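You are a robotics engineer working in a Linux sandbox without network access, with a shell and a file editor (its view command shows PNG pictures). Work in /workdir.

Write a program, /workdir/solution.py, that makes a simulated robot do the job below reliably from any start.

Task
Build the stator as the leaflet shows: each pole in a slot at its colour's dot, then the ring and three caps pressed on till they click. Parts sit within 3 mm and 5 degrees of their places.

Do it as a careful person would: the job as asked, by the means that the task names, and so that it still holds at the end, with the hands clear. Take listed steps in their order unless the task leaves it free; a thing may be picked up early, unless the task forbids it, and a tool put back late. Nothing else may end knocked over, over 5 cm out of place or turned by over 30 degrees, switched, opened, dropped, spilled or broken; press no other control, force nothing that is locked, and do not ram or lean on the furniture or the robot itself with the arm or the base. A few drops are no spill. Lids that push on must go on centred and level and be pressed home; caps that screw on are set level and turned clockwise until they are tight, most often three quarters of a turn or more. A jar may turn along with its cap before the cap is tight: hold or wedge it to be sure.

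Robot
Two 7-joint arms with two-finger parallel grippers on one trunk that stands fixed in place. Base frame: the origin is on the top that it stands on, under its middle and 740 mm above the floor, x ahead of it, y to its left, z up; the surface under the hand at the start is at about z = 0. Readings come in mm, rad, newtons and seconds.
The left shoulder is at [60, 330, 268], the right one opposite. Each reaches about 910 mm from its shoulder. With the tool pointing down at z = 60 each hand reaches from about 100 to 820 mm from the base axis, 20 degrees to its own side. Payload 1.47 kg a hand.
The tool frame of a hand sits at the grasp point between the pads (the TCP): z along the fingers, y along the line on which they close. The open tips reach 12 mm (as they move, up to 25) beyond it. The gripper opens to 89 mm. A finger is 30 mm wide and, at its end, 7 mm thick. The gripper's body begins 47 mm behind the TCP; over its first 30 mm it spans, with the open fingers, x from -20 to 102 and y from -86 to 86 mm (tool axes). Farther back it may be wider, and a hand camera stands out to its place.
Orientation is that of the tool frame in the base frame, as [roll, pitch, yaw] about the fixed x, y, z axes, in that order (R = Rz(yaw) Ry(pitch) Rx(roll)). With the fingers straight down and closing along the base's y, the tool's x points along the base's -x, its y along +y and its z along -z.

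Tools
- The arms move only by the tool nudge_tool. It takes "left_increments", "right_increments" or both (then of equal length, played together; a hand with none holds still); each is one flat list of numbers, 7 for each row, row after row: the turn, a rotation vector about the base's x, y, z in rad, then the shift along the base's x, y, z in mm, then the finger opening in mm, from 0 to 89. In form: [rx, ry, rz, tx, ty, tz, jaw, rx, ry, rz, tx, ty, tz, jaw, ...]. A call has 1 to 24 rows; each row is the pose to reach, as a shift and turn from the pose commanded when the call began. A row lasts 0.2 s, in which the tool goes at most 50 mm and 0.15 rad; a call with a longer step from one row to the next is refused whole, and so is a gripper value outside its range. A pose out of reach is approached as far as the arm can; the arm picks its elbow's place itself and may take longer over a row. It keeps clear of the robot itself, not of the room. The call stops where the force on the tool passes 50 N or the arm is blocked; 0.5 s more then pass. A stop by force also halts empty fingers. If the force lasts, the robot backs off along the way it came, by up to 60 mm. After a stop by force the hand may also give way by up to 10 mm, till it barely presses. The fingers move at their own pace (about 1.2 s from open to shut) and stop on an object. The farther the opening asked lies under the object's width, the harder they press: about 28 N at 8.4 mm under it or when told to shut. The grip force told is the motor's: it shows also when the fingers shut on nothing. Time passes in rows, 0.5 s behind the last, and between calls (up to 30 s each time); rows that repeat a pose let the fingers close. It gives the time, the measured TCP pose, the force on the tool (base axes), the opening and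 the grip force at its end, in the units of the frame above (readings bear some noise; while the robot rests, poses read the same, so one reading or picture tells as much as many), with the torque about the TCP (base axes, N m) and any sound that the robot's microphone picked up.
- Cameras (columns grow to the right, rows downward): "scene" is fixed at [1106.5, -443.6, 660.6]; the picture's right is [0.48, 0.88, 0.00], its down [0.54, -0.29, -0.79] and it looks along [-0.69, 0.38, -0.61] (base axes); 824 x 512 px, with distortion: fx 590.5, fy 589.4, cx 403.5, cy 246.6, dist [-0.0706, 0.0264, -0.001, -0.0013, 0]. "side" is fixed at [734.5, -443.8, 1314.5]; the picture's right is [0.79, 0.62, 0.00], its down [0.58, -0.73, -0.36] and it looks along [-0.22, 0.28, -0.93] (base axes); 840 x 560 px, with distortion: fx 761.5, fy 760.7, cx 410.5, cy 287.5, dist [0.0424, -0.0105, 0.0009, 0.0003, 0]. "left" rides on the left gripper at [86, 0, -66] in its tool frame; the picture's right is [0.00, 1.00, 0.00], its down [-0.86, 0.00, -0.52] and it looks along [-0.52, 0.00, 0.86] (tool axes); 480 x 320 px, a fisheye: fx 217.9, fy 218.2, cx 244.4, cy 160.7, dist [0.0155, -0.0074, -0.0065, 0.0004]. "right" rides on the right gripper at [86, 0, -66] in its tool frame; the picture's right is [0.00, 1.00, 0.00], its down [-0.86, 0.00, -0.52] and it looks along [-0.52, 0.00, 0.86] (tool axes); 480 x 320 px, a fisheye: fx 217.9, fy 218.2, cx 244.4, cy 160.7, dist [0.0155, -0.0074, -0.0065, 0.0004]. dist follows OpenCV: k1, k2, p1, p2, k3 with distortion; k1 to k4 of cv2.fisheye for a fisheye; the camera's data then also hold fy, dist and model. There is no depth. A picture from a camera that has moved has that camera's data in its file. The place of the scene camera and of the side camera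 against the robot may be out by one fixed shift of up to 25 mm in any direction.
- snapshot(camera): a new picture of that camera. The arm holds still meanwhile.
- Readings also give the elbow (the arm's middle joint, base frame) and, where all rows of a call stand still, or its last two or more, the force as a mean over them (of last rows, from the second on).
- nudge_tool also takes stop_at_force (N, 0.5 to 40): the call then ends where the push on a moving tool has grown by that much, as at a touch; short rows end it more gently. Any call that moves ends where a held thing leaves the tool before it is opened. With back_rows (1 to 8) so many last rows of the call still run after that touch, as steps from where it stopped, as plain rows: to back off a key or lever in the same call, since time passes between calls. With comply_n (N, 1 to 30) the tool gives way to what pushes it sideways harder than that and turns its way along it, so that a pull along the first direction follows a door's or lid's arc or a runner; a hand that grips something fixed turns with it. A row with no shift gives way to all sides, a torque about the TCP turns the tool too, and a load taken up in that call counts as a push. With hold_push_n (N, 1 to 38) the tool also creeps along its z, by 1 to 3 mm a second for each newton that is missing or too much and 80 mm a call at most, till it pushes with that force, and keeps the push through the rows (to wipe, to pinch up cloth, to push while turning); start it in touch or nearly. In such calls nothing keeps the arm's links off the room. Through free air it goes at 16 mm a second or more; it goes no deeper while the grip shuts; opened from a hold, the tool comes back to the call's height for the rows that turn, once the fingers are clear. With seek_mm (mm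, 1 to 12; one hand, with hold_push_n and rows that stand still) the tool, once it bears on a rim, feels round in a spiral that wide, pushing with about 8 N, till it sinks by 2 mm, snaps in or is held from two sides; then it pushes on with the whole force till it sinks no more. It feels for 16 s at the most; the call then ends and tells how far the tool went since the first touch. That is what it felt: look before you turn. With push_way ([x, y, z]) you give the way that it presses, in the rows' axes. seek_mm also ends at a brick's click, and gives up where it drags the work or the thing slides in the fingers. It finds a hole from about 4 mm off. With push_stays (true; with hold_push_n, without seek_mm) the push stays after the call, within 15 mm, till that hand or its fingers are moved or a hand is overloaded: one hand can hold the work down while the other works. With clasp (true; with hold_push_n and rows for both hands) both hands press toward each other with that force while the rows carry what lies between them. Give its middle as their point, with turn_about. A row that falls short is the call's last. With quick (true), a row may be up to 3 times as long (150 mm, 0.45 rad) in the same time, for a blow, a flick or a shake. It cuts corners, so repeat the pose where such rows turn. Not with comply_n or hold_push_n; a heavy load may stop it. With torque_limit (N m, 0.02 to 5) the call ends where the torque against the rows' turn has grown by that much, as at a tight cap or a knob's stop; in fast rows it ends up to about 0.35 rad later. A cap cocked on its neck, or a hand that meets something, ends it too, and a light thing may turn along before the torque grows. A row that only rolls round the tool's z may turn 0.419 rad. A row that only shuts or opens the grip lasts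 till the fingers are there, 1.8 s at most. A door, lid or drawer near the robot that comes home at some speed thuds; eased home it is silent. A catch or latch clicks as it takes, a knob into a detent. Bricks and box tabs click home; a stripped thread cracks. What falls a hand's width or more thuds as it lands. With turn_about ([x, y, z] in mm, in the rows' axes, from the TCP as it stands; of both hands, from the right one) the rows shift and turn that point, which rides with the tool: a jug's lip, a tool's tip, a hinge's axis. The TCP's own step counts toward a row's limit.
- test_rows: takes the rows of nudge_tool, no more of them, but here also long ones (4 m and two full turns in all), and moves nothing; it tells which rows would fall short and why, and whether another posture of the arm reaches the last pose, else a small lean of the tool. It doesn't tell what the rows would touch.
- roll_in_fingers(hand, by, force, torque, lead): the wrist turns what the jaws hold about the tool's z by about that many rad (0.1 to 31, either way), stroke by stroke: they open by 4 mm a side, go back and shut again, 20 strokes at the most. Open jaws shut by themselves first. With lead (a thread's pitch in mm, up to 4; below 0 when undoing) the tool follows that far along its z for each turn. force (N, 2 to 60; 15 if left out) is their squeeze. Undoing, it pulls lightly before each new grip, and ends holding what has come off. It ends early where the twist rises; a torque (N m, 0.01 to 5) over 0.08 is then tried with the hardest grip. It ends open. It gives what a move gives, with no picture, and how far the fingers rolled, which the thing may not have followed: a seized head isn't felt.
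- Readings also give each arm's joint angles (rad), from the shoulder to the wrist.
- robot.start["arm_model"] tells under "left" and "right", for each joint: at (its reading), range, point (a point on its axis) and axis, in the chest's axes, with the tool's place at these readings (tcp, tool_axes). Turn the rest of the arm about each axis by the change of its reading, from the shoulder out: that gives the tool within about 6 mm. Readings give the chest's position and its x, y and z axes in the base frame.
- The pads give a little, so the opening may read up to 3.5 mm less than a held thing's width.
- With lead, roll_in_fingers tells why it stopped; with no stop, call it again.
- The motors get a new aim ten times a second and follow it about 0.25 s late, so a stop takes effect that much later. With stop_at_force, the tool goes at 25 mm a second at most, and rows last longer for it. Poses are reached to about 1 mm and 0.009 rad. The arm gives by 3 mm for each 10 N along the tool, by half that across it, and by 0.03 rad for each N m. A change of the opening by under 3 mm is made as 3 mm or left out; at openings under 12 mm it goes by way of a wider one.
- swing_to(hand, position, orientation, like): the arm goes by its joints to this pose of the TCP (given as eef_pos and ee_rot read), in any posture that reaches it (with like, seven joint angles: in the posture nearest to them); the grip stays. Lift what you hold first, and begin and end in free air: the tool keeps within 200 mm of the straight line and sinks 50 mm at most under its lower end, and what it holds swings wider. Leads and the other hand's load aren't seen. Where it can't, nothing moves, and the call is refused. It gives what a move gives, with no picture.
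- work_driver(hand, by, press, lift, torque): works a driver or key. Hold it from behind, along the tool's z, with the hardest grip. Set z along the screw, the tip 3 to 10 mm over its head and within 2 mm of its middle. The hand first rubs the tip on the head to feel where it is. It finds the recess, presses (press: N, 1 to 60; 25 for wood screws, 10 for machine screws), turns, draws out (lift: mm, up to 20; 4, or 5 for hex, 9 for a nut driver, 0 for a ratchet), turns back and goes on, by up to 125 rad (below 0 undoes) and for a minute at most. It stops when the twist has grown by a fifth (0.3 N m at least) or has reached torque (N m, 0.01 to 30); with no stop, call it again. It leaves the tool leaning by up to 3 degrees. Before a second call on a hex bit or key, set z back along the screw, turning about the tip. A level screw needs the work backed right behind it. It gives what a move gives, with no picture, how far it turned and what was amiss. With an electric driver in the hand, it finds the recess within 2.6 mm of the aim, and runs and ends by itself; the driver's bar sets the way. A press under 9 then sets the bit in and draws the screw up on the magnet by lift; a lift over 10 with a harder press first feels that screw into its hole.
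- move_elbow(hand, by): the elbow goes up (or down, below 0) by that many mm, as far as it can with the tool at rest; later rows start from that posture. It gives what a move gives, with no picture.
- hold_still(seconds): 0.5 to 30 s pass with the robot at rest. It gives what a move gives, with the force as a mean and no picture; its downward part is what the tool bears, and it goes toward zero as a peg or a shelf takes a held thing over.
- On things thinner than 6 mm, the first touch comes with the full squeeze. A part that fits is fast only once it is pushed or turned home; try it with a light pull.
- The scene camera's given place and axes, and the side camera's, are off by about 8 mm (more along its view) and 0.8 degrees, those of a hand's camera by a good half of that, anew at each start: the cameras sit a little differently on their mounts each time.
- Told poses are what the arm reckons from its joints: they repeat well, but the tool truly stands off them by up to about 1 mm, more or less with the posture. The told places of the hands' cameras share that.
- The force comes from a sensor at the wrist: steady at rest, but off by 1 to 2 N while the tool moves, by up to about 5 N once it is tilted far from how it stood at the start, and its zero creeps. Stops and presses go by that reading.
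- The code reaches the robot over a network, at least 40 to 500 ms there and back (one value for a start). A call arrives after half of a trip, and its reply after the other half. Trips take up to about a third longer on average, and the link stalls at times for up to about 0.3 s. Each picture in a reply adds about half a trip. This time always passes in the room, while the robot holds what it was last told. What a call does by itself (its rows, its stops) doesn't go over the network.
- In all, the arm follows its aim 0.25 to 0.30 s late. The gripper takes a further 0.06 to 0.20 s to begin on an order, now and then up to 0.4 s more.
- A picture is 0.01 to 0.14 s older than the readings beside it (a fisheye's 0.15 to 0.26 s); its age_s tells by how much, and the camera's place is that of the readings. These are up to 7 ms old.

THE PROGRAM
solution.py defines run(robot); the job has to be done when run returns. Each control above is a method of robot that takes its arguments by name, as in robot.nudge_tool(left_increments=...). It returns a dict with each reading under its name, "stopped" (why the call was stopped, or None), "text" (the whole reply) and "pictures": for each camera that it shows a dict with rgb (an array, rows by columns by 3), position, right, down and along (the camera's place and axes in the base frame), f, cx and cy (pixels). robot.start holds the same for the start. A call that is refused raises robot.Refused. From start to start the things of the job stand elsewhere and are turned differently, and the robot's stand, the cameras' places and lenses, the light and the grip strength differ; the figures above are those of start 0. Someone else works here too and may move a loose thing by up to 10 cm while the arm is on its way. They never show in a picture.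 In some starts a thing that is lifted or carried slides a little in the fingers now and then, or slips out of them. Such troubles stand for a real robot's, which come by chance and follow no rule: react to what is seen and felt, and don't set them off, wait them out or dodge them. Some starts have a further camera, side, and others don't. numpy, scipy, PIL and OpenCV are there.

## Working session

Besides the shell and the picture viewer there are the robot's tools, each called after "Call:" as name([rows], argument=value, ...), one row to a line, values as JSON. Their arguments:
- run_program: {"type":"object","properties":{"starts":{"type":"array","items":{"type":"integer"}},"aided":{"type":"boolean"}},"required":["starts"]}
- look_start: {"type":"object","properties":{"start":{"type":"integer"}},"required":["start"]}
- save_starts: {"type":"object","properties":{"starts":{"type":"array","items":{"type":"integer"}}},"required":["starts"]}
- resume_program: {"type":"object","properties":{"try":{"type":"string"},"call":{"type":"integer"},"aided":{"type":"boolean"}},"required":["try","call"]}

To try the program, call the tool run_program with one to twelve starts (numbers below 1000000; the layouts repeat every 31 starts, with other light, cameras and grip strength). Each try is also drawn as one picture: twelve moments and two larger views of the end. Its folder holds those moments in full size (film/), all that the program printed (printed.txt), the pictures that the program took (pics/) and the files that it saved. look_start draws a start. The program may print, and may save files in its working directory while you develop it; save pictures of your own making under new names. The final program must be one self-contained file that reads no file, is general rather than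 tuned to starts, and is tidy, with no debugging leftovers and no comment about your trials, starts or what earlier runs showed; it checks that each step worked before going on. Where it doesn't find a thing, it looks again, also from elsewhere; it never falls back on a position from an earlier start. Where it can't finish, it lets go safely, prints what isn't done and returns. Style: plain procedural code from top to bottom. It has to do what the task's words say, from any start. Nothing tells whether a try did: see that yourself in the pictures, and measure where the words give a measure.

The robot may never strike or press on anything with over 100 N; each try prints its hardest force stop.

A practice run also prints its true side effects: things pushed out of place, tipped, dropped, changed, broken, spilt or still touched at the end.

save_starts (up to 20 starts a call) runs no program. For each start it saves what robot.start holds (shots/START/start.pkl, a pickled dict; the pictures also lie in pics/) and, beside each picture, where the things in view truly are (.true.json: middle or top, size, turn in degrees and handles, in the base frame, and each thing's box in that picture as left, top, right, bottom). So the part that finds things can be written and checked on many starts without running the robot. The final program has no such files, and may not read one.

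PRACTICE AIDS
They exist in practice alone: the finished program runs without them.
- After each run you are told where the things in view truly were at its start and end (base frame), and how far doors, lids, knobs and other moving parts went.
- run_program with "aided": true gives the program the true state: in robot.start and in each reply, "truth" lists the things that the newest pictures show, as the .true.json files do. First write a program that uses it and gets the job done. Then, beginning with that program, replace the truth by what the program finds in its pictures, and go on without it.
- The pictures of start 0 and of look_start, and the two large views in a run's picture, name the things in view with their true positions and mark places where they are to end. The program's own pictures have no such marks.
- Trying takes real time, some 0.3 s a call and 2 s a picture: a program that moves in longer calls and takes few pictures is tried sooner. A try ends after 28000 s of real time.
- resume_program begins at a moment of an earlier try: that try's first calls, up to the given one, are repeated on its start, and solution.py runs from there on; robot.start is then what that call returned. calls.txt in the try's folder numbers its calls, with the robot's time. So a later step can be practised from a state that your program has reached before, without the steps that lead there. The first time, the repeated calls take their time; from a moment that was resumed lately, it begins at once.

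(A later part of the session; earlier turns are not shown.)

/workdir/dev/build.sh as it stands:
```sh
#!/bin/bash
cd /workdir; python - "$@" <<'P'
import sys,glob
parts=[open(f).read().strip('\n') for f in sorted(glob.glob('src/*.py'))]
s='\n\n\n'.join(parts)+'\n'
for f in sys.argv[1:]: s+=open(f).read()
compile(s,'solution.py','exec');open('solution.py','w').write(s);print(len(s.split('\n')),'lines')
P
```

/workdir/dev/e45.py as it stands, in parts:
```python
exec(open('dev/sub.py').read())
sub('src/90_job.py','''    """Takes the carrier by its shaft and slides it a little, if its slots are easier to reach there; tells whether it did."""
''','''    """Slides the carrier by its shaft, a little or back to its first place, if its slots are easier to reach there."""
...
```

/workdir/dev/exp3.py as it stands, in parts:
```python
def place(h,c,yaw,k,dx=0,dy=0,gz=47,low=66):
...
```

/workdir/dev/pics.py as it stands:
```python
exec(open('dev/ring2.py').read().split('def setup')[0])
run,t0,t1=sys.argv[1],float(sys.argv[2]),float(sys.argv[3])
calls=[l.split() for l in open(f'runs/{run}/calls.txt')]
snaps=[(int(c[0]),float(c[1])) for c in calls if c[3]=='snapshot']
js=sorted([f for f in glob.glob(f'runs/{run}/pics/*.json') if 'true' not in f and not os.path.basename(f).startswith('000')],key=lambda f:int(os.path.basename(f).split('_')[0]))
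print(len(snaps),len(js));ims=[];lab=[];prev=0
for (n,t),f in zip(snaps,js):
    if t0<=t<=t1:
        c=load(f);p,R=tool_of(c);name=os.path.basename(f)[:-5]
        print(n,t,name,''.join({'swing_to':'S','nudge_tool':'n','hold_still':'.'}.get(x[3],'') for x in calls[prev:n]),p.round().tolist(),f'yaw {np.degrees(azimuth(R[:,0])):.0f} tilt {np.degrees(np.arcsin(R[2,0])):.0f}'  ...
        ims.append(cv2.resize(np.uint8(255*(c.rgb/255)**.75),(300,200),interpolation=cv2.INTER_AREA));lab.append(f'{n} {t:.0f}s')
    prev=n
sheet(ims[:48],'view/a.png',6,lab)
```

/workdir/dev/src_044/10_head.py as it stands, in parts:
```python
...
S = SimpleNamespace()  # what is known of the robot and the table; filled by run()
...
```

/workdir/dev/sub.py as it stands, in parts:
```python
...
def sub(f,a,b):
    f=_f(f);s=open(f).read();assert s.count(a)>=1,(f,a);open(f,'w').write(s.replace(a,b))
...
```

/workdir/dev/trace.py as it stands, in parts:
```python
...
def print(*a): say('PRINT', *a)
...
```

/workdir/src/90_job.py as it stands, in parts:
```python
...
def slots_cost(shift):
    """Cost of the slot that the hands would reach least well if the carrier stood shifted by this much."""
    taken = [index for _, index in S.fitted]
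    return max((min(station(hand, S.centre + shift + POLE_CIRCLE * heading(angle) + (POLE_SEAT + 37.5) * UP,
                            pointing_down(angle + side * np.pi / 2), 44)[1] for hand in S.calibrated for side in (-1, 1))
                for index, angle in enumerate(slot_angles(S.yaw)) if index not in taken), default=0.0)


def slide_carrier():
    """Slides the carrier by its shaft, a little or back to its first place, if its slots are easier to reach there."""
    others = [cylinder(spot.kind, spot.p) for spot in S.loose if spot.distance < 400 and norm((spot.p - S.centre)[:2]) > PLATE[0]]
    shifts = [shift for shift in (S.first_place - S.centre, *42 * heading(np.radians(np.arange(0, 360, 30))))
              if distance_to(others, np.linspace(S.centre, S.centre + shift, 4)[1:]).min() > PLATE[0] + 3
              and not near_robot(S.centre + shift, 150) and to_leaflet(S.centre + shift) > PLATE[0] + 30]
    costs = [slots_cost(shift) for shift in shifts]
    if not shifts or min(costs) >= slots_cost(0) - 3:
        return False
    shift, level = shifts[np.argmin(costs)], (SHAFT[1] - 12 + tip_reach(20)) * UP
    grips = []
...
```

View /workdir/runs/044_start1056/film.png

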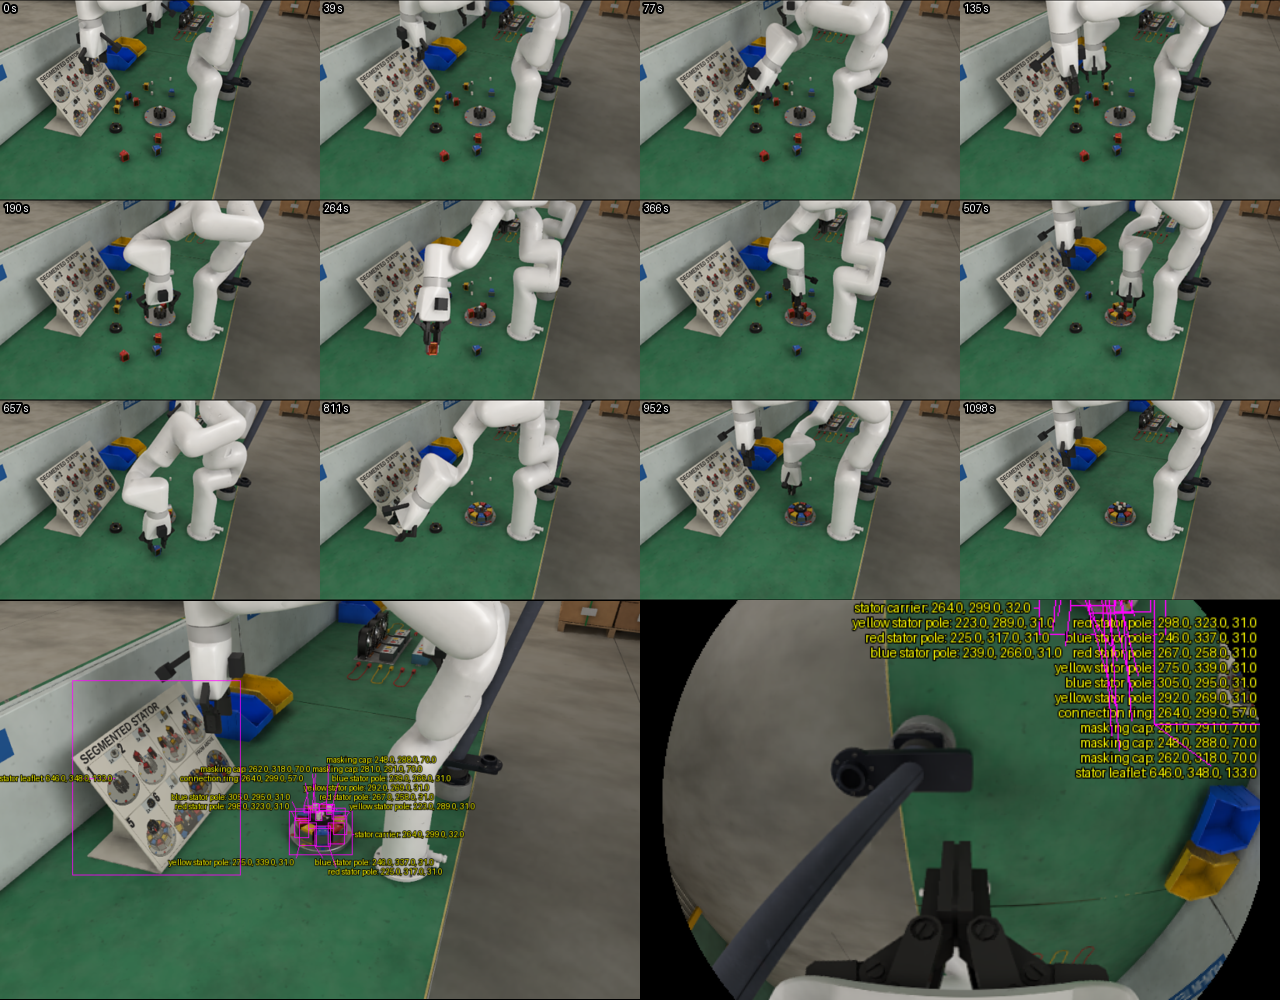

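```bash
cd /workdir; timeout 100 python dev/pics.py 043_start1056 120 330; cat dev/trace.py | head -60; ls dev/exp*.py | tail -3
```

```text
132 132
94 126.7 111_left SSS. [416.0, 243.0, 160.0] yaw 57 tilt -0
101 141.9 120_right nSSSS. [412.0, 245.0, 160.0] yaw 115 tilt -0
103 143.9 122_right n [412.0, 245.0, 102.0] yaw 116 tilt -0
112 158.9 133_right nnnnnSS. [267.0, 257.0, 160.0] yaw 3 tilt -0
122 180.8 145_right SSnnnnnS. [240.0, -1.0, 160.0] yaw -82 tilt -0
129 194.4 153_left nSSSS. [241.0, 0.0, 160.0] yaw -10 tilt -0
131 196.4 155_left n [241.0, -0.0, 102.0] yaw -10 tilt -0
146 216.3 172_left nnnnnSSSSSSSS. [239.0, 365.0, 161.0] yaw 123 tilt -0
148 219.8 174_left n [239.0, 364.0, 104.0] yaw 123 tilt -0
164 262.7 192_left nnnnnnnnnnnnnS. [213.0, 456.0, 160.0] yaw 68 tilt -0
168 296.8 197_left nS. [216.0, 459.0, 160.0] yaw 111 tilt -17
170 299.0 199_left n [217.0, 458.0, 76.0] yaw 111 tilt -17


# ---- development tracing
import pickle, time, zlib
np.set_printoptions(precision=1, suppress=True, linewidth=200)
LOG, OUT, CALLS = [], [], []
class Spy:
    def __init__(s, r): s.r, s.n, s.start, s.Refused = r, 0, r.start, r.Refused
    def __getattr__(s, name):
        def call(**k):
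            s.n += 1
            try: r = getattr(s.r, name)(**k)
            except s.r.Refused as e:
                s.n -= 1; say('REFUSED', name, e, np.round(k.get('like', 0), 2).tolist(), {h: joints(h).round(2).tolist() for h in HANDS}); raise
            if name == 'snapshot':
                pic = dict(r['pictures'][k['camera']]); pic['rgb'] = cv2.imencode('.png', pic['rgb'])[1]
                LOG.append(dict(n=s.n, cam=k['camera'], pic=pic, truth=r.get('truth'), mount=dict(S.mount), st={a: b for a, b in S.reply.items() if a not in ('pictures', 'truth')}))
                S.truth = r.get('truth') or []
            else:
                extra = [l for l in r['text'].split('\n') if l and not l.startswith(('left_', 'right_', 'chest', 'clock', 'right joints', 'left joints', 'stopped', 'stops so'))]
                h = k.get('hand') or ('left' if 'left_increments' in k else 'right')
                CALLS.append((s.n, name, k, S.aim.copy(), {a: b for a, b in r.items() if a not in ('pictures', 'truth', 'text')}))
                if extra or k.get('hold_push_n', 0) > 2 or r['stopped'] and 'as much as' not in r['stopped']:
                    say('   .', name[:5], {a: b for a, b in k.items() if a in ('stop_at_force', 'hold_push_n', 'seek_mm')}, np.array(r[h + '_eef_pos']), r[h + '_contact_force'], r[h + '_width'], r['clock'], (r['stopped'] or '')[14:].split(':', 1)[-1][:25], [x.replace('tool went since the first touch', '') for x in extra])
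            return r
        return call
def say(*a): OUT.append(f'{S.robot.n:4d} ' + ' '.join(map(str, a)))
def print(*a): say('PRINT', *a)
def short(t): return f"{t['name'][:4]}{[round(x) for x in t['centre']]}y{t['yaw']:.0f}t{t['tilt']}"
def nearest(p, word=''):
    ts = [t for t in getattr(S, 'truth', []) if word in t['name']]
    return short(min(ts, key=lambda t: norm(np.array(t['centre'][:2]) - p[:2]))) if ts else ''
def traced(name, after=None, before=None):
    f = globals()[name]
    def g(*a, **k):
        if before: say(name, before(*a, **k))
        r = f(*a, **k)
        if after: say(name, '->', after(r, *a, **k))
        return r
    globals()[name] = g
traced('match_part', lambda r, cam, kind, spot, **k: (f'{kind} {r.p} y{np.degrees(azimuth(r.R[:, 0])):.1f} up{r.R[2, 2]:.1f} mis{r.misfit:.2f} mk{r.marked:.1f} li{r.likeness:.2f}' if r else f'{kind} NONE at {spot}') + ' ' + nearest(spot))
traced('locate_carrier', lambda r, cam: f'{r} {S.centre[:2].round(2).tolist()} {np.degrees(S.yaw):.2f} ' + nearest(S.centre, 'carrier'))
traced('calibrate', lambda r, hand: f'{hand} {len(r)} {S.mount[hand][:3]} {S.mount[hand][3:] * 1000} {S.centre} {np.degrees(S.yaw):.1f} ' + nearest(S.centre, 'carrier'))
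traced('survey', lambda r: f'key {S.key} {np.degrees(slot_angles(S.yaw)[S.key]):.0f} colours {np.argmax(S.dot_colours, 1)} {S.dot_colours.max(1).min()} leaflet {S.leaflet[0]} loose {[(s.kind[:2], int(s.trust)) for s in S.loose]}')
traced('plan_fitting') if 0 else None
traced('pick_up', lambda r, grip, part: f'held {S.held[grip.hand].p} w{S.held[grip.hand].width} clock {S.reply["clock"]}', lambda grip, part: f'{grip.hand} cost {grip.cost:.1f} index {getattr(grip, "index", None)} tilt {np.degrees(np.arcsin((part.R @ grip.hold.R.T)[2, 0])):.0f}>{np.degrees(getattr(grip, "tilt", 0)):.0f} {grip.hold.p}')
traced('set_down', None, lambda hand, t: f'{hand} {t.spot} cost {t.cost:.1f}')
traced('find_stray', lambda r, cams, kind: f'{kind} {r[0]} votes {r[1]:.2f} views {len(cams)} ' + nearest(r[0], {'ring': 'ring', 'cap': 'cap'}.get(kind, kind)))
traced('plan_pinch', lambda r, kind, p: f'{r.hand} cost {r.cost:.1f} {r.p} open {r.opening}')
traced('press', lambda r, hand, force, **k: f'clicks {S.clicks}', lambda hand, force, **k: f'{force} {k} from {tool_pose(hand)[0]}') if 0 else None
traced('set_jaw', lambda r, h, o: f'{o} {width(h)} {tool_pose(h)[0]} {S.reply[h + "_contact_force"]}') if globals().get('JAW') else None
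traced('finish_fallen_pole', lambda r, kind, index: str(r) + nearest(seat(kind, index)[0], kind), lambda kind, index: index)
traced('search_table', None, lambda kind: kind)
traced('install', lambda r, kind, places: f'==== {kind} {r} clock {S.reply["clock"]} cpu {time.process_time():.0f}')
traced('ring_on_shaft', lambda r, cam: f'{np.degrees(wrap(azimuth(r.R[:, 0]) - seat("ring", 0)[1])):.1f} mis{r.misfit:.2f} {r.p} ' + nearest(S.centre, 'ring'))
STATES = {}
_install = install
def install(kind, places):
    STATES[S.robot.n] = pickle.dumps(({a: b for a, b in vars(S).items() if a not in ('robot', 'reply')}, kind, places))
    return _install(kind, places)
dev/exp7.py
dev/exp8.py
dev/exp9.py
```

View /workdir/view/a.png

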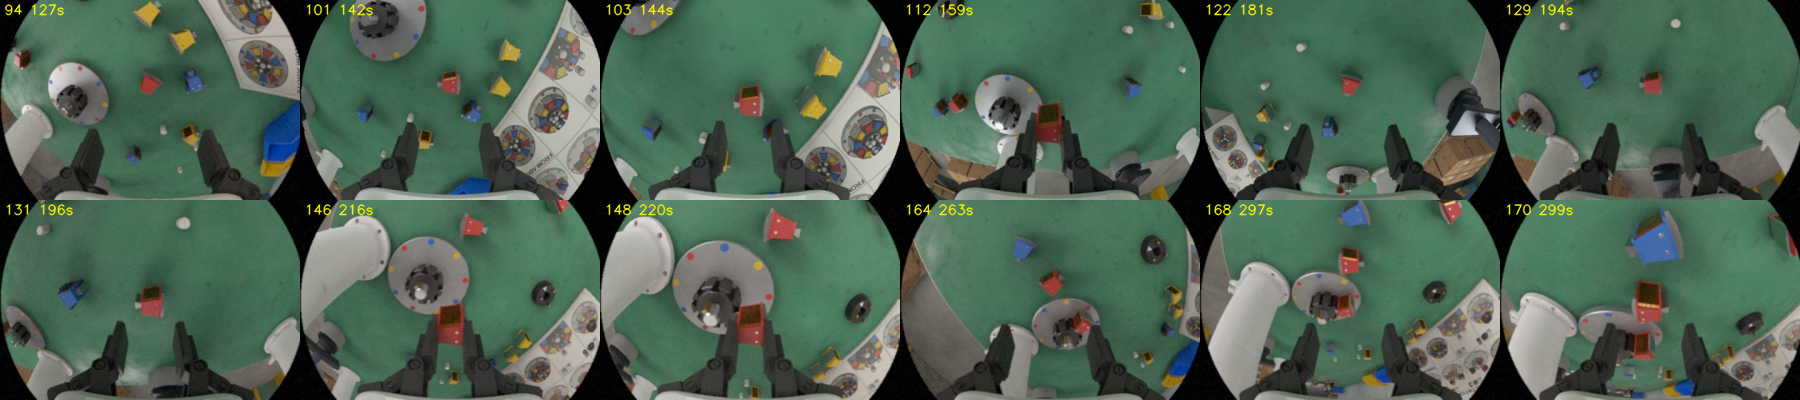

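```bash
cd /workdir; cat > dev/exp20.py <<'E'


def build():
    S.first_place = S.centre
    for k in range(2):
        print('before', S.centre, np.degrees(S.yaw), slots_cost(0), S.reply['clock'])
        print(slide_carrier(), S.centre, np.degrees(S.yaw), slots_cost(0), S.reply['clock'])
        S.first_place = np.array([265., 301, 0])
E
dev/build.sh dev/exp20.py
```

```text
2045 lines
```

Call:
resume_program(try="043_start1056", call=122)

```text
start 1056: the program ran to its end; ended at 362 s after 121 calls; force stops 0; side effects: none; picture: runs/045_start1056/film.png
truly, at the start (base frame, mm): stator carrier middle [265.0, 301.0, 32.0], turned -118.0 degrees; red stator pole middle [217.0, 457.0, 19.0], turned -159.0 degrees; yellow stator pole middle [422.0, 93.0, 19.0], turned -164.0 degrees; blue stator pole middle [194.0, 524.0, 19.0], turned 42.0 degrees; red stator pole middle [411.0, 246.0, 19.0], turned 26.0 degrees; yellow stator pole middle [495.0, 279.0, 19.0], turned 177.0 degrees; blue stator pole middle [271.0, 102.0, 19.0], turned 104.0 degrees; red stator pole middle [305.0, 599.0, 19.0], turned -115.0 degrees; yellow stator pole middle [473.0, 337.0, 19.0], turned -167.0 degrees; blue stator pole middle [476.0, 212.0, 19.0], turned -97.0 degrees; connection ring middle [420.0, 450.0, 14.0], turned -116.0 degrees; masking cap middle [373.0, 131.0, 9.0], turned -78.0 degrees; masking cap middle [328.0, -51.0, 9.0], turned -161.0 degrees; masking cap middle [413.0, 29.0, 9.0], turned 27.0 degrees; stator leaflet middle [646.0, 348.0, 133.0], turned -86.0 degrees
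truly, at the end (base frame, mm): stator carrier middle [285.0, 343.0, 32.0], turned -118.0 degrees; red stator pole middle [217.0, 457.0, 19.0], turned -159.0 degrees; yellow stator pole middle [422.0, 93.0, 19.0], turned -164.0 degrees; blue stator pole middle [194.0, 524.0, 19.0], turned 42.0 degrees; red stator pole middle [240.0, 1.0, 19.0], turned -100.0 degrees; yellow stator pole middle [495.0, 279.0, 19.0], turned 177.0 degrees; blue stator pole middle [271.0, 102.0, 19.0], turned 104.0 degrees; red stator pole middle [305.0, 599.0, 19.0], turned -115.0 degrees; yellow stator pole middle [473.0, 337.0, 19.0], turned -167.0 degrees; blue stator pole middle [476.0, 212.0, 19.0], turned -97.0 degrees; connection ring middle [420.0, 450.0, 14.0], turned -116.0 degrees; masking cap middle [373.0, 131.0, 9.0], turned -78.0 degrees; masking cap middle [328.0, -51.0, 9.0], turned -161.0 degrees; masking cap middle [413.0, 29.0, 9.0], turned 27.0 degrees; stator leaflet middle [646.0, 348.0, 133.0], turned -86.0 degrees
before [202.5663283  341.68014704   0.        ] -7.365227282767838 inf 291.1
True [243.32704753 341.84913806   0.        ] -7.536663574104221 19.946013271362737 330.2
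before [243.32704753 341.84913806   0.        ] -7.536663574104221 19.946013271362737 330.2
True [285.40151352 342.15298791   0.        ] -7.754985957238689 9.087039478161625 350.5
Not done: a part that had clicked has come loose again.
```

```bash
cd /workdir; dev/build.sh; md5sum solution.py dev/solution_044.py
```

```text
2037 lines
27e84a20d3edd7ff9e583b09d26d5a4b  solution.py
27e84a20d3edd7ff9e583b09d26d5a4b  dev/solution_044.py
```

```bash
cd /workdir; python - <<'E'
exec(open('dev/sub.py').read())
sub('src/90_job.py','''    """Slides the carrier by its shaft, a little or back to its first place, if its slots are easier to reach there."""
''','''    """Slides the carrier by its shaft to where its slots are easier to reach; tells whether there was such a place."""
''')
E
dev/build.sh; grep -n -i -E "open\(|truth|pickle|import |trial|debug" solution.py; cp -r src dev/src_046; cp solution.py dev/solution_046.py; md5sum solution.py
```

```text
2037 lines
5:from types import SimpleNamespace
7:import cv2
8:import numpy as np
9:from scipy.optimize import least_squares
10:from scipy.spatial.transform import Rotation
b296c989c1193422df1919841151cf01  solution.py
```

Call:
run_program(starts=[1057,1058,1059,1060,1061,1062,1063,1064,1065,1066,1067,1068])

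```text
start 1057: the program ran to its end; ended at 1108 s after 617 calls; force stops 0; side effects: none; picture: runs/046_start1057/film.png
truly, at the start (base frame, mm): stator carrier middle [366.0, 205.0, 32.0], turned 64.0 degrees; red stator pole middle [171.0, 430.0, 19.0], turned -16.0 degrees; yellow stator pole middle [152.0, 88.0, 19.0], turned 25.0 degrees; blue stator pole middle [261.0, 358.0, 19.0], turned -118.0 degrees; red stator pole middle [228.0, 259.0, 19.0], turned 81.0 degrees; yellow stator pole middle [353.0, 444.0, 19.0], turned -109.0 degrees; blue stator pole middle [117.0, 229.0, 19.0], turned -46.0 degrees; red stator pole middle [408.0, 634.0, 19.0], turned -87.0 degrees; yellow stator pole middle [372.0, 351.0, 19.0], turned -77.0 degrees; blue stator pole middle [304.0, 56.0, 19.0], turned 172.0 degrees; connection ring middle [487.0, 539.0, 14.0], turned -91.0 degrees; masking cap middle [255.0, -45.0, 9.0], turned -58.0 degrees; masking cap middle [332.0, -118.0, 9.0], turned 46.0 degrees; masking cap middle [378.0, 38.0, 9.0], turned 23.0 degrees; stator leaflet middle [626.0, 223.0, 133.0], turned -83.0 degrees; blue stator bench bin middle [655.0, -170.0, 50.0], turned -88.0 degrees
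truly, at the end (base frame, mm): stator carrier middle [367.0, 205.0, 32.0], turned 64.0 degrees; red stator pole middle [405.0, 187.0, 31.0], turned -26.0 degrees; yellow stator pole middle [338.0, 235.0, 31.0], turned 133.0 degrees; blue stator pole middle [384.0, 167.0, 31.0], turned -65.0 degrees; red stator pole middle [332.0, 181.0, 31.0], turned -145.0 degrees; yellow stator pole middle [356.0, 165.0, 31.0], turned -106.0 degrees; blue stator pole middle [391.0, 240.0, 31.0], turned 55.0 degrees; red stator pole middle [364.0, 248.0, 31.0], turned 94.0 degrees; yellow stator pole middle [407.0, 215.0, 31.0], turned 14.0 degrees; blue stator pole middle [325.0, 210.0, 31.0], turned 174.0 degrees; connection ring middle [367.0, 205.0, 57.0], turned 67.0 degrees; masking cap middle [369.0, 186.0, 70.0], turned 29.0 degrees; masking cap middle [382.0, 217.0, 70.0], turned 180.0 degrees; masking cap middle [349.0, 213.0, 70.0], turned -50.0 degrees; yellow stator bench bin middle [655.0, -335.0, 50.0], turned -93.0 degrees; stator leaflet middle [626.0, 223.0, 133.0], turned -83.0 degrees
The stator is built.

start 1058: the program ran to its end; ended at 1079 s after 619 calls; force stops 0; side effects: none; picture: runs/046_start1058/film.png
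truly, at the start (base frame, mm): stator carrier middle [383.0, -168.0, 32.0], turned -43.0 degrees; red stator pole middle [207.0, -200.0, 19.0], turned -72.0 degrees; yellow stator pole middle [476.0, -419.0, 19.0], turned -117.0 degrees; blue stator pole middle [149.0, -138.0, 19.0], turned 126.0 degrees; red stator pole middle [545.0, -222.0, 19.0], turned -106.0 degrees; yellow stator pole middle [347.0, 26.0, 19.0], turned 20.0 degrees; blue stator pole middle [433.0, -310.0, 19.0], turned 2.0 degrees; red stator pole middle [108.0, -30.0, 19.0], turned 127.0 degrees; yellow stator pole middle [258.0, -52.0, 19.0], turned -98.0 degrees; blue stator pole middle [497.0, -267.0, 19.0], turned -127.0 degrees; connection ring middle [207.0, 45.0, 14.0], turned -151.0 degrees; masking cap middle [565.0, -370.0, 9.0], turned -65.0 degrees; masking cap middle [679.0, -331.0, 9.0], turned 79.0 degrees; masking cap middle [579.0, -466.0, 9.0], turned -122.0 degrees; stator leaflet middle [585.0, 55.0, 133.0], turned -43.0 degrees
truly, at the end (base frame, mm): stator carrier middle [383.0, -168.0, 32.0], turned -43.0 degrees; red stator pole middle [354.0, -199.0, 31.0], turned -133.0 degrees; yellow stator pole middle [381.0, -209.0, 31.0], turned -92.0 degrees; blue stator pole middle [342.0, -173.0, 31.0], turned -173.0 degrees; red stator pole middle [425.0, -177.0, 31.0], turned -12.0 degrees; yellow stator pole middle [420.0, -149.0, 31.0], turned 26.0 degrees; blue stator pole middle [400.0, -129.0, 31.0], turned 67.0 degrees; red stator pole middle [371.0, -128.0, 31.0], turned 107.0 degrees; yellow stator pole middle [348.0, -145.0, 31.0], turned 147.0 degrees; blue stator pole middle [408.0, -201.0, 31.0], turned -53.0 degrees; connection ring middle [383.0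, -168.0, 57.0], turned -43.0 degrees; masking cap middle [396.0, -154.0, 70.0], turned 36.0 degrees; masking cap middle [365.0, -163.0, 70.0], turned -67.0 degrees; masking cap middle [389.0, -186.0, 70.0], turned -24.0 degrees; stator leaflet middle [585.0, 55.0, 133.0], turned -43.0 degrees
The stator is built.

start 1059: the program ran to its end; ended at 1874 s after 1019 calls; force stops 0; side effects: none; picture: runs/046_start1059/film.png
truly, at the start (base frame, mm): stator carrier middle [281.0, 307.0, 32.0], turned -88.0 degrees; red stator pole middle [146.0, 428.0, 19.0], turned -160.0 degrees; yellow stator pole middle [344.0, 91.0, 19.0], turned 132.0 degrees; blue stator pole middle [333.0, 510.0, 19.0], turned -28.0 degrees; red stator pole middle [455.0, 295.0, 19.0], turned -173.0 degrees; yellow stator pole middle [490.0, 382.0, 19.0], turned 61.0 degrees; blue stator pole middle [290.0, 160.0, 19.0], turned 67.0 degrees; red stator pole middle [196.0, 504.0, 19.0], turned 133.0 degrees; yellow stator pole middle [406.0, 423.0, 19.0], turned -177.0 degrees; blue stator pole middle [385.0, 178.0, 19.0], turned -28.0 degrees; connection ring middle [460.0, 549.0, 14.0], turned 132.0 degrees; masking cap middle [247.0, 72.0, 9.0], turned 17.0 degrees; masking cap middle [420.0, -79.0, 9.0], turned 81.0 degrees; masking cap middle [436.0, 116.0, 9.0], turned -63.0 degrees; stator leaflet middle [643.0, 398.0, 133.0], turned -90.0 degrees
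truly, at the end (base frame, mm): stator carrier middle [280.0, 306.0, 32.0], turned -88.0 degrees; red stator pole middle [239.0, 305.0, 31.0], turned -178.0 degrees; yellow stator pole middle [319.0, 293.0, 31.0], turned -18.0 degrees; blue stator pole middle [246.0, 332.0, 31.0], turned 142.0 degrees; red stator pole middle [303.0, 271.0, 31.0], turned -58.0 degrees; yellow stator pole middle [249.0, 278.0, 31.0], turned -138.0 degrees; blue stator pole middle [274.0, 265.0, 31.0], turned -98.0 degrees; red stator pole middle [300.0, 343.0, 31.0], turned 62.0 degrees; yellow stator pole middle [271.0, 347.0, 31.0], turned 103.0 degrees; blue stator pole middle [318.0, 322.0, 31.0], turned 22.0 degrees; connection ring middle [280.0, 306.0, 57.0], turned -89.0 degrees; masking cap middle [271.0, 289.0, 70.0], turned 76.0 degrees; masking cap middle [270.0, 322.0, 70.0], turned -109.0 degrees; masking cap middle [299.0, 307.0, 70.0], turned -103.0 degrees; stator leaflet middle [643.0, 398.0, 133.0], turned -90.0 degrees
yellow pole: stopped in row 7 (left hand): the held thing left the tool; the commanded pose is now the measured one; trying again.
yellow pole: stopped (left hand): the held thing left the tool; the commanded pose is now the measured one; trying again.
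yellow pole: stopped (left hand): the held thing left the tool; the commanded pose is now the measured one; trying again.
The stator is built.

start 1060: the program ran to its end; ended at 2249 s after 1131 calls; force stops 0; side effects: none; picture: runs/046_start1060/film.png
truly, at the start (base frame, mm): stator carrier middle [215.0, -39.0, 32.0], turned 71.0 degrees; red stator pole middle [60.0, 70.0, 19.0], turned -171.0 degrees; yellow stator pole middle [212.0, -250.0, 19.0], turned -84.0 degrees; blue stator pole middle [87.0, 153.0, 19.0], turned 116.0 degrees; red stator pole middle [149.0, -259.0, 19.0], turned -46.0 degrees; yellow stator pole middle [188.0, 217.0, 19.0], turned -106.0 degrees; blue stator pole middle [28.0, -135.0, 19.0], turned -56.0 degrees; red stator pole middle [311.0, 308.0, 19.0], turned 169.0 degrees; yellow stator pole middle [158.0, 139.0, 19.0], turned 172.0 degrees; blue stator pole middle [263.0, -176.0, 19.0], turned -92.0 degrees; connection ring middle [299.0, 191.0, 14.0], turned -71.0 degrees; masking cap middle [281.0, -345.0, 9.0], turned -10.0 degrees; masking cap middle [196.0, -340.0, 9.0], turned -127.0 degrees; masking cap middle [297.0, -231.0, 9.0], turned -151.0 degrees; stator leaflet middle [517.0, 89.0, 133.0], turned -79.0 degrees; blue stator bench bin middle [555.0, -420.0, 50.0], turned -88.0 degrees
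truly, at the end (base frame, mm): stator carrier middle [216.0, -40.0, 32.0], turned 72.0 degrees; red stator pole middle [207.0, 1.0, 31.0], turned 103.0 degrees; yellow stator pole middle [183.0, -14.0, 31.0], turned 143.0 degrees; blue stator pole middle [238.0, -76.0, 31.0], turned -58.0 degrees; red stator pole middle [256.0, -53.0, 31.0], turned -18.0 degrees; yellow stator pole middle [210.0, -81.0, 31.0], turned -98.0 degrees; blue stator pole middle [235.0, -4.0, 31.0], turned 62.0 degrees; red stator pole middle [185.0, -68.0, 31.0], turned -139.0 degrees; yellow stator pole middle [255.0, -25.0, 31.0], turned 20.0 degrees; blue stator pole middle [174.0, -42.0, 31.0], turned -178.0 degrees; connection ring middle [216.0, -40.0, 57.0], turned 72.0 degrees; masking cap middle [230.0, -27.0, 70.0], turned -59.0 degrees; masking cap middle [220.0, -59.0, 70.0], turned -3.0 degrees; masking cap middle [198.0, -34.0, 70.0], turned -136.0 degrees; yellow stator bench bin middle [555.0, -585.0, 50.0], turned -93.0 degrees; blue stator bench bin middle [555.0, -420.0, 50.0], turned -88.0 degrees
red pole: the part is not as it was seen; trying again.
red pole: stopped (left hand): the held thing left the tool; the commanded pose is now the measured one; trying again.
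yellow pole: stopped (left hand): the held thing left the tool; the commanded pose is now the measured one; trying again.
yellow pole: stopped (left hand): the held thing left the tool; the commanded pose is now the measured one; trying again.
blue pole: stopped in row 7 (left hand): the held thing left the tool; the commanded pose is now the measured one; trying again.
blue pole: stopped in row 6 (right hand): the held thing left the tool; the commanded pose is now the measured one; trying again.
cap: stopped in row 5 (left hand): the held thing left the tool; the commanded pose is now the measured one; trying again.
The stator is built.

start 1061: the program ran to its end; ended at 1684 s after 985 calls; force stops 0; side effects: none; picture: runs/046_start1061/film.png
truly, at the start (base frame, mm): stator carrier middle [559.0, -16.0, 32.0], turned -2.0 degrees; red stator pole middle [529.0, -211.0, 19.0], turned -61.0 degrees; yellow stator pole middle [777.0, -68.0, 19.0], turned -95.0 degrees; blue stator pole middle [415.0, -111.0, 19.0], turned 25.0 degrees; red stator pole middle [545.0, -137.0, 19.0], turned -141.0 degrees; yellow stator pole middle [432.0, 70.0, 19.0], turned 42.0 degrees; blue stator pole middle [715.0, -116.0, 19.0], turned -64.0 degrees; red stator pole middle [243.0, -92.0, 19.0], turned -162.0 degrees; yellow stator pole middle [407.0, -24.0, 19.0], turned -57.0 degrees; blue stator pole middle [678.0, 66.0, 19.0], turned -106.0 degrees; connection ring middle [291.0, 171.0, 14.0], turned -43.0 degrees; masking cap middle [740.0, 88.0, 9.0], turned 76.0 degrees; masking cap middle [790.0, -20.0, 9.0], turned -36.0 degrees; masking cap middle [820.0, 91.0, 9.0], turned 76.0 degrees; stator leaflet middle [602.0, 311.0, 133.0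], turned -17.0 degrees
truly, at the end (base frame, mm): stator carrier middle [559.0, -15.0, 32.0], turned -2.0 degrees; red stator pole middle [597.0, 4.0, 31.0], turned 28.0 degrees; yellow stator pole middle [518.0, -21.0, 31.0], turned -172.0 degrees; blue stator pole middle [531.0, -47.0, 31.0], turned -132.0 degrees; red stator pole middle [557.0, -58.0, 31.0], turned -93.0 degrees; yellow stator pole middle [575.0, 23.0, 31.0], turned 68.0 degrees; blue stator pole middle [600.0, -24.0, 31.0], turned -12.0 degrees; red stator pole middle [523.0, 7.0, 31.0], turned 148.0 degrees; yellow stator pole middle [584.0, -48.0, 31.0], turned -52.0 degrees; blue stator pole middle [546.0, 25.0, 31.0], turned 108.0 degrees; connection ring middle [559.0, -15.0, 57.0], turned -2.0 degrees; masking cap middle [575.0, -26.0, 70.0], turned 2.0 degrees; masking cap middle [542.0, -24.0, 70.0], turned -11.0 degrees; masking cap middle [560.0, 4.0, 70.0], turned -8.0 degrees; stator leaflet middle [602.0, 311.0, 133.0], turned -17.0 degrees
yellow pole: stopped (right hand): the held thing left the tool; the commanded pose is now the measured one; trying again.
blue pole: stopped (left hand): the held thing left the tool; the commanded pose is now the measured one; trying again.
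blue pole: stopped in row 12 (left hand): the held thing left the tool; the commanded pose is now the measured one; trying again.
blue pole: the part is not as it was seen; trying again.
blue pole: stopped (right hand): the held thing left the tool; the commanded pose is now the measured one; trying again.
cap: stopped in row 4 (left hand): the held thing left the tool; the commanded pose is now the measured one; trying again.
The stator is built.

start 1062: the program ran to its end; ended at 1548 s after 868 calls; force stops 0; side effects: none; picture: runs/046_start1062/film.png
truly, at the start (base frame, mm): stator carrier middle [454.0, 45.0, 32.0], turned 120.0 degrees; red stator pole middle [395.0, -206.0, 19.0], turned -151.0 degrees; yellow stator pole middle [693.0, -118.0, 19.0], turned 41.0 degrees; blue stator pole middle [214.0, -22.0, 19.0], turned -56.0 degrees; red stator pole middle [609.0, 14.0, 19.0], turned -75.0 degrees; yellow stator pole middle [286.0, 142.0, 19.0], turned 69.0 degrees; blue stator pole middle [509.0, -101.0, 19.0], turned -29.0 degrees; red stator pole middle [98.0, -6.0, 19.0], turned -180.0 degrees; yellow stator pole middle [299.0, 77.0, 19.0], turned 6.0 degrees; blue stator pole middle [603.0, 122.0, 19.0], turned -91.0 degrees; connection ring middle [150.0, 134.0, 14.0], turned -160.0 degrees; masking cap middle [674.0, 34.0, 9.0], turned -121.0 degrees; masking cap middle [809.0, 95.0, 9.0], turned 74.0 degrees; masking cap middle [734.0, -7.0, 9.0], turned -8.0 degrees; stator leaflet middle [472.0, 321.0, 133.0], turned -7.0 degrees
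truly, at the end (base frame, mm): stator carrier middle [454.0, 46.0, 32.0], turned 119.0 degrees; red stator pole middle [491.0, 67.0, 31.0], turned 29.0 degrees; yellow stator pole middle [470.0, 85.0, 31.0], turned 68.0 degrees; blue stator pole middle [441.0, 85.0, 31.0], turned 109.0 degrees; red stator pole middle [454.0, 4.0, 31.0], turned -89.0 degrees; yellow stator pole middle [413.0, 39.0, 31.0], turned -171.0 degrees; blue stator pole middle [496.0, 38.0, 31.0], turned -11.0 degrees; red stator pole middle [418.0, 67.0, 31.0], turned 149.0 degrees; yellow stator pole middle [481.0, 14.0, 31.0], turned -51.0 degrees; blue stator pole middle [428.0, 14.0, 31.0], turned -131.0 degrees; connection ring middle [454.0, 46.0, 57.0], turned 120.0 degrees; masking cap middle [471.0, 36.0, 70.0], turned -136.0 degrees; masking cap middle [454.0, 65.0, 70.0], turned -109.0 degrees; masking cap middle [438.0, 36.0, 70.0], turned 59.0 degrees
red pole: stopped in row 4 (left hand): the held thing left the tool; the commanded pose is now the measured one; trying again.
red pole: stopped (left hand): the held thing left the tool; the commanded pose is now the measured one; trying again.
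red pole: there is no free way for the right arm; trying again.
red pole: there is no free way for the right arm; trying again.
red pole: there is no free way for the right arm; trying again.
red pole: there is no free way for the right arm; trying again.
No look from that side: the left arm has taken another posture than was asked.
The stator is built.

start 1063: the program ran to its end; ended at 915 s after 567 calls; force stops 0; side effects: none; picture: runs/046_start1063/film.png
truly, at the start (base frame, mm): stator carrier middle [415.0, -120.0, 32.0], turned 92.0 degrees; red stator pole middle [284.0, -83.0, 19.0], turned -40.0 degrees; yellow stator pole middle [692.0, -58.0, 19.0], turned 177.0 degrees; blue stator pole middle [207.0, -99.0, 19.0], turned -62.0 degrees; red stator pole middle [585.0, 23.0, 19.0], turned -129.0 degrees; yellow stator pole middle [343.0, 138.0, 19.0], turned -142.0 degrees; blue stator pole middle [559.0, -59.0, 19.0], turned 153.0 degrees; red stator pole middle [303.0, 60.0, 19.0], turned -61.0 degrees; yellow stator pole middle [427.0, 71.0, 19.0], turned -95.0 degrees; blue stator pole middle [718.0, 71.0, 19.0], turned -140.0 degrees; connection ring middle [160.0, 29.0, 14.0], turned -107.0 degrees; masking cap middle [626.0, 143.0, 9.0], turned 31.0 degrees; masking cap middle [770.0, 74.0, 9.0], turned -86.0 degrees; masking cap middle [613.0, 105.0, 9.0], turned -54.0 degrees; stator leaflet middle [526.0, 323.0, 133.0], turned -10.0 degrees
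truly, at the end (base frame, mm): stator carrier middle [415.0, -120.0, 32.0], turned 92.0 degrees; red stator pole middle [396.0, -157.0, 31.0], turned -117.0 degrees; yellow stator pole middle [446.0, -92.0, 31.0], turned 42.0 degrees; blue stator pole middle [420.0, -78.0, 31.0], turned 82.0 degrees; red stator pole middle [393.0, -85.0, 31.0], turned 121.0 degrees; yellow stator pole middle [375.0, -108.0, 31.0], turned 163.0 degrees; blue stator pole middle [376.0, -135.0, 31.0], turned -158.0 degrees; red stator pole middle [457.0, -118.0, 31.0], turned 3.0 degrees; yellow stator pole middle [424.0, -161.0, 31.0], turned -77.0 degrees; blue stator pole middle [448.0, -146.0, 31.0], turned -37.0 degrees; connection ring middle [415.0, -120.0, 57.0], turned 92.0 degrees; masking cap middle [425.0, -136.0, 70.0], turned 71.0 degrees; masking cap middle [423.0, -103.0, 70.0], turned -38.0 degrees; masking cap middle [396.0, -121.0, 70.0], turned -159.0 degrees; stator leaflet middle [526.0, 323.0, 133.0], turned -10.0 degrees
red pole: the part is not as it was seen; trying again.
The stator is built.

start 1064: the program ran to its end; ended at 1099 s after 671 calls; force stops 0; side effects: none; picture: runs/046_start1064/film.png
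truly, at the start (base frame, mm): stator carrier middle [360.0, -266.0, 32.0], turned -62.0 degrees; red stator pole middle [200.0, -386.0, 19.0], turned -28.0 degrees; yellow stator pole middle [457.0, -433.0, 19.0], turned 141.0 degrees; blue stator pole middle [258.0, -56.0, 19.0], turned -176.0 degrees; red stator pole middle [504.0, -372.0, 19.0], turned 142.0 degrees; yellow stator pole middle [450.0, -122.0, 19.0], turned -94.0 degrees; blue stator pole middle [335.0, -444.0, 19.0], turned 55.0 degrees; red stator pole middle [156.0, -23.0, 19.0], turned -150.0 degrees; yellow stator pole middle [256.0, -181.0, 19.0], turned -41.0 degrees; blue stator pole middle [597.0, -280.0, 19.0], turned -44.0 degrees; connection ring middle [362.0, -34.0, 14.0], turned -154.0 degrees; masking cap middle [600.0, -382.0, 9.0], turned 115.0 degrees; masking cap middle [680.0, -417.0, 9.0], turned -72.0 degrees; masking cap middle [539.0, -310.0, 9.0], turned 148.0 degrees; stator leaflet middle [571.0, 24.0, 133.0], turned -40.0 degrees
truly, at the end (base frame, mm): stator carrier middle [360.0, -265.0, 32.0], turned -62.0 degrees; red stator pole middle [362.0, -223.0, 31.0], turned 89.0 degrees; yellow stator pole middle [402.0, -259.0, 31.0], turned 9.0 degrees; blue stator pole middle [319.0, -257.0, 31.0], turned 169.0 degrees; red stator pole middle [396.0, -287.0, 31.0], turned -30.0 degrees; yellow stator pole middle [344.0, -304.0, 31.0], turned -112.0 degrees; blue stator pole middle [388.0, -234.0, 31.0], turned 49.0 degrees; red stator pole middle [323.0, -285.0, 31.0], turned -152.0 degrees; yellow stator pole middle [334.0, -232.0, 31.0], turned 128.0 degrees; blue stator pole middle [373.0, -306.0, 31.0], turned -72.0 degrees; connection ring middle [360.0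, -265.0, 57.0], turned -64.0 degrees; masking cap middle [344.0, -255.0, 70.0], turned -107.0 degrees; masking cap middle [359.0, -284.0, 70.0], turned 60.0 degrees; masking cap middle [377.0, -257.0, 70.0], turned 172.0 degrees; stator leaflet middle [571.0, 24.0, 133.0], turned -40.0 degrees
The stator is built.

start 1065: the program ran to its end; ended at 1187 s after 670 calls; force stops 0; side effects: none; picture: runs/046_start1065/film.png
truly, at the start (base frame, mm): stator carrier middle [373.0, 302.0, 32.0], turned 153.0 degrees; red stator pole middle [143.0, 420.0, 19.0], turned -56.0 degrees; yellow stator pole middle [247.0, 47.0, 19.0], turned -154.0 degrees; blue stator pole middle [243.0, 448.0, 19.0], turned -174.0 degrees; red stator pole middle [339.0, 131.0, 19.0], turned 177.0 degrees; yellow stator pole middle [464.0, 448.0, 19.0], turned 170.0 degrees; blue stator pole middle [216.0, 217.0, 19.0], turned -62.0 degrees; red stator pole middle [257.0, 560.0, 19.0], turned 91.0 degrees; yellow stator pole middle [361.0, 469.0, 19.0], turned 151.0 degrees; blue stator pole middle [394.0, 91.0, 19.0], turned 96.0 degrees; connection ring middle [379.0, 593.0, 14.0], turned -176.0 degrees; masking cap middle [298.0, 33.0, 9.0], turned -80.0 degrees; masking cap middle [400.0, -10.0, 9.0], turned 48.0 degrees; masking cap middle [486.0, 81.0, 9.0], turned 18.0 degrees; stator leaflet middle [638.0, 344.0, 133.0], turned -89.0 degrees
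truly, at the end (base frame, mm): stator carrier middle [373.0, 303.0, 32.0], turned 154.0 degrees; red stator pole middle [392.0, 341.0, 31.0], turned 63.0 degrees; yellow stator pole middle [343.0, 274.0, 31.0], turned -136.0 degrees; blue stator pole middle [411.0, 319.0, 31.0], turned 24.0 degrees; red stator pole middle [397.0, 268.0, 31.0], turned -56.0 degrees; yellow stator pole middle [414.0, 291.0, 31.0], turned -17.0 degrees; blue stator pole middle [368.0, 262.0, 31.0], turned -97.0 degrees; red stator pole middle [332.0, 300.0, 31.0], turned -177.0 degrees; yellow stator pole middle [364.0, 343.0, 31.0], turned 103.0 degrees; blue stator pole middle [340.0, 327.0, 31.0], turned 144.0 degrees; connection ring middle [373.0, 303.0, 57.0], turned 154.0 degrees; masking cap middle [392.0, 304.0, 70.0], turned -90.0 degrees; masking cap middle [365.0, 286.0, 70.0], turned 55.0 degrees; masking cap middle [363.0, 318.0, 70.0], turned 179.0 degrees; yellow stator bench bin middle [705.0, -285.0, 50.0], turned -93.0 degrees; blue stator bench bin middle [705.0, -120.0, 50.0], turned -88.0 degrees
red pole: the part is not as it was seen; trying again.
The stator is built.

start 1066: the program ran to its end; ended at 1155 s after 720 calls; force stops 0; side effects: none; picture: runs/046_start1066/film.png
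truly, at the start (base frame, mm): stator carrier middle [363.0, -256.0, 32.0], turned -129.0 degrees; red stator pole middle [187.0, -271.0, 19.0], turned -134.0 degrees; yellow stator pole middle [578.0, -397.0, 19.0], turned -99.0 degrees; blue stator pole middle [143.0, -125.0, 19.0], turned -82.0 degrees; red stator pole middle [504.0, -324.0, 19.0], turned -68.0 degrees; yellow stator pole middle [452.0, -121.0, 19.0], turned 124.0 degrees; blue stator pole middle [244.0, -455.0, 19.0], turned -55.0 degrees; red stator pole middle [211.0, -68.0, 19.0], turned 3.0 degrees; yellow stator pole middle [360.0, -63.0, 19.0], turned 121.0 degrees; blue stator pole middle [629.0, -285.0, 19.0], turned 114.0 degrees; connection ring middle [300.0, -113.0, 14.0], turned -49.0 degrees; masking cap middle [463.0, -523.0, 9.0], turned -113.0 degrees; masking cap middle [588.0, -499.0, 9.0], turned -11.0 degrees; masking cap middle [608.0, -334.0, 9.0], turned 62.0 degrees; stator leaflet middle [545.0, 27.0, 133.0], turned -37.0 degrees
truly, at the end (base frame, mm): stator carrier middle [363.0, -256.0, 32.0], turned -129.0 degrees; red stator pole middle [357.0, -298.0, 31.0], turned -99.0 degrees; yellow stator pole middle [385.0, -292.0, 31.0], turned -59.0 degrees; blue stator pole middle [355.0, -215.0, 31.0], turned 102.0 degrees; red stator pole middle [403.0, -240.0, 31.0], turned 21.0 degrees; yellow stator pole middle [384.0, -219.0, 31.0], turned 60.0 degrees; blue stator pole middle [403.0, -269.0, 31.0], turned -18.0 degrees; red stator pole middle [331.0, -230.0, 31.0], turned 141.0 degrees; yellow stator pole middle [321.0, -256.0, 31.0], turned -179.0 degrees; blue stator pole middle [332.0, -283.0, 31.0], turned -139.0 degrees; connection ring middle [363.0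, -256.0, 57.0], turned -130.0 degrees; masking cap middle [366.0, -237.0, 70.0], turned -30.0 degrees; masking cap middle [345.0, -262.0, 70.0], turned 143.0 degrees; masking cap middle [378.0, -268.0, 70.0], turned -156.0 degrees; stator leaflet middle [545.0, 27.0, 133.0], turned -37.0 degrees
red pole: stopped (left hand): the held thing left the tool; the commanded pose is now the measured one; trying again.
yellow pole: stopped in row 5 (right hand): the held thing left the tool; the commanded pose is now the measured one; trying again.
The stator is built.

start 1067: the program ran to its end; ended at 1092 s after 623 calls; force stops 0; side effects: none; picture: runs/046_start1067/film.png
truly, at the start (base frame, mm): stator carrier middle [459.0, -39.0, 32.0], turned -6.0 degrees; red stator pole middle [322.0, 59.0, 19.0], turned -167.0 degrees; yellow stator pole middle [679.0, -3.0, 19.0], turned -63.0 degrees; blue stator pole middle [257.0, -41.0, 19.0], turned -78.0 degrees; red stator pole middle [617.0, 6.0, 19.0], turned -108.0 degrees; yellow stator pole middle [303.0, 148.0, 19.0], turned -170.0 degrees; blue stator pole middle [655.0, -88.0, 19.0], turned -69.0 degrees; red stator pole middle [101.0, 49.0, 19.0], turned -149.0 degrees; yellow stator pole middle [322.0, -111.0, 19.0], turned 87.0 degrees; blue stator pole middle [641.0, 112.0, 19.0], turned 54.0 degrees; connection ring middle [225.0, 79.0, 14.0], turned -34.0 degrees; masking cap middle [754.0, -116.0, 9.0], turned 23.0 degrees; masking cap middle [754.0, 95.0, 9.0], turned -55.0 degrees; masking cap middle [729.0, 227.0, 9.0], turned 60.0 degrees; stator leaflet middle [437.0, 327.0, 133.0], turned -13.0 degrees
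truly, at the end (base frame, mm): stator carrier middle [459.0, -39.0, 32.0], turned -6.0 degrees; red stator pole middle [426.0, -14.0, 31.0], turned 144.0 degrees; yellow stator pole middle [483.0, -74.0, 31.0], turned -56.0 degrees; blue stator pole middle [499.0, -50.0, 31.0], turned -16.0 degrees; red stator pole middle [455.0, -80.0, 31.0], turned -95.0 degrees; yellow stator pole middle [417.0, -42.0, 31.0], turned -175.0 degrees; blue stator pole middle [430.0, -67.0, 31.0], turned -136.0 degrees; red stator pole middle [498.0, -22.0, 31.0], turned 23.0 degrees; yellow stator pole middle [478.0, -2.0, 31.0], turned 64.0 degrees; blue stator pole middle [449.0, 1.0, 31.0], turned 104.0 degrees; connection ring middle [459.0, -39.0, 57.0], turned -5.0 degrees; masking cap middle [442.0, -47.0, 70.0], turned 172.0 degrees; masking cap middle [475.0, -50.0, 70.0], turned -62.0 degrees; masking cap middle [461.0, -20.0, 70.0], turned -26.0 degrees; stator leaflet middle [437.0, 327.0, 133.0], turned -13.0 degrees
red pole: there is no free way for the right arm; trying again.
ring: the part is not as it was seen; trying again.
The stator is built.

start 1068: the program ran to its end; ended at 1458 s after 868 calls; force stops 0; side effects: none; picture: runs/046_start1068/film.png
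truly, at the start (base frame, mm): stator carrier middle [261.0, 224.0, 32.0], turned 4.0 degrees; red stator pole middle [213.0, 349.0, 19.0], turned -108.0 degrees; yellow stator pole middle [328.0, 82.0, 19.0], turned 78.0 degrees; blue stator pole middle [324.0, 418.0, 19.0], turned -106.0 degrees; red stator pole middle [419.0, 139.0, 19.0], turned -146.0 degrees; yellow stator pole middle [488.0, 201.0, 19.0], turned 6.0 degrees; blue stator pole middle [210.0, 44.0, 19.0], turned -43.0 degrees; red stator pole middle [279.0, 526.0, 19.0], turned -57.0 degrees; yellow stator pole middle [449.0, 278.0, 19.0], turned 165.0 degrees; blue stator pole middle [384.0, 80.0, 19.0], turned 5.0 degrees; connection ring middle [468.0, 416.0, 14.0], turned -81.0 degrees; masking cap middle [404.0, -47.0, 9.0], turned -23.0 degrees; masking cap middle [420.0, -104.0, 9.0], turned -144.0 degrees; masking cap middle [472.0, 80.0, 9.0], turned 10.0 degrees; stator leaflet middle [653.0, 269.0, 133.0], turned -98.0 degrees; blue stator bench bin middle [705.0, -220.0, 50.0], turned -88.0 degrees
truly, at the end (base frame, mm): stator carrier middle [261.0, 224.0, 32.0], turned 4.0 degrees; red stator pole middle [223.0, 243.0, 31.0], turned 154.0 degrees; yellow stator pole middle [220.0, 215.0, 31.0], turned -167.0 degrees; blue stator pole middle [244.0, 262.0, 31.0], turned 114.0 degrees; red stator pole middle [264.0, 183.0, 31.0], turned -86.0 degrees; yellow stator pole middle [273.0, 265.0, 31.0], turned 74.0 degrees; blue stator pole middle [236.0, 191.0, 31.0], turned -126.0 degrees; red stator pole middle [295.0, 247.0, 31.0], turned 33.0 degrees; yellow stator pole middle [289.0, 194.0, 31.0], turned -46.0 degrees; blue stator pole middle [302.0, 220.0, 31.0], turned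 -6.0 degrees; connection ring middle [261.0, 224.0, 57.0], turned 3.0 degrees; masking cap middle [278.0, 216.0, 70.0], turned -139.0 degrees; masking cap middle [260.0, 243.0, 70.0], turned -10.0 degrees; masking cap middle [245.0, 214.0, 70.0], turned -92.0 degrees; stator leaflet middle [653.0, 269.0, 133.0], turned -98.0 degrees
red pole: stopped (right hand): the held thing left the tool; the commanded pose is now the measured one; trying again.
red pole: stopped (right hand): the held thing left the tool; the commanded pose is now the measured one; trying again.
red pole: the fingers shut on nothing; trying again.
red pole: stopped in row 7 (left hand): the held thing left the tool; the commanded pose is now the measured one; trying again.
red pole: stopped (right hand): the held thing left the tool; the commanded pose is now the measured one; trying again.
The stator is built.
```

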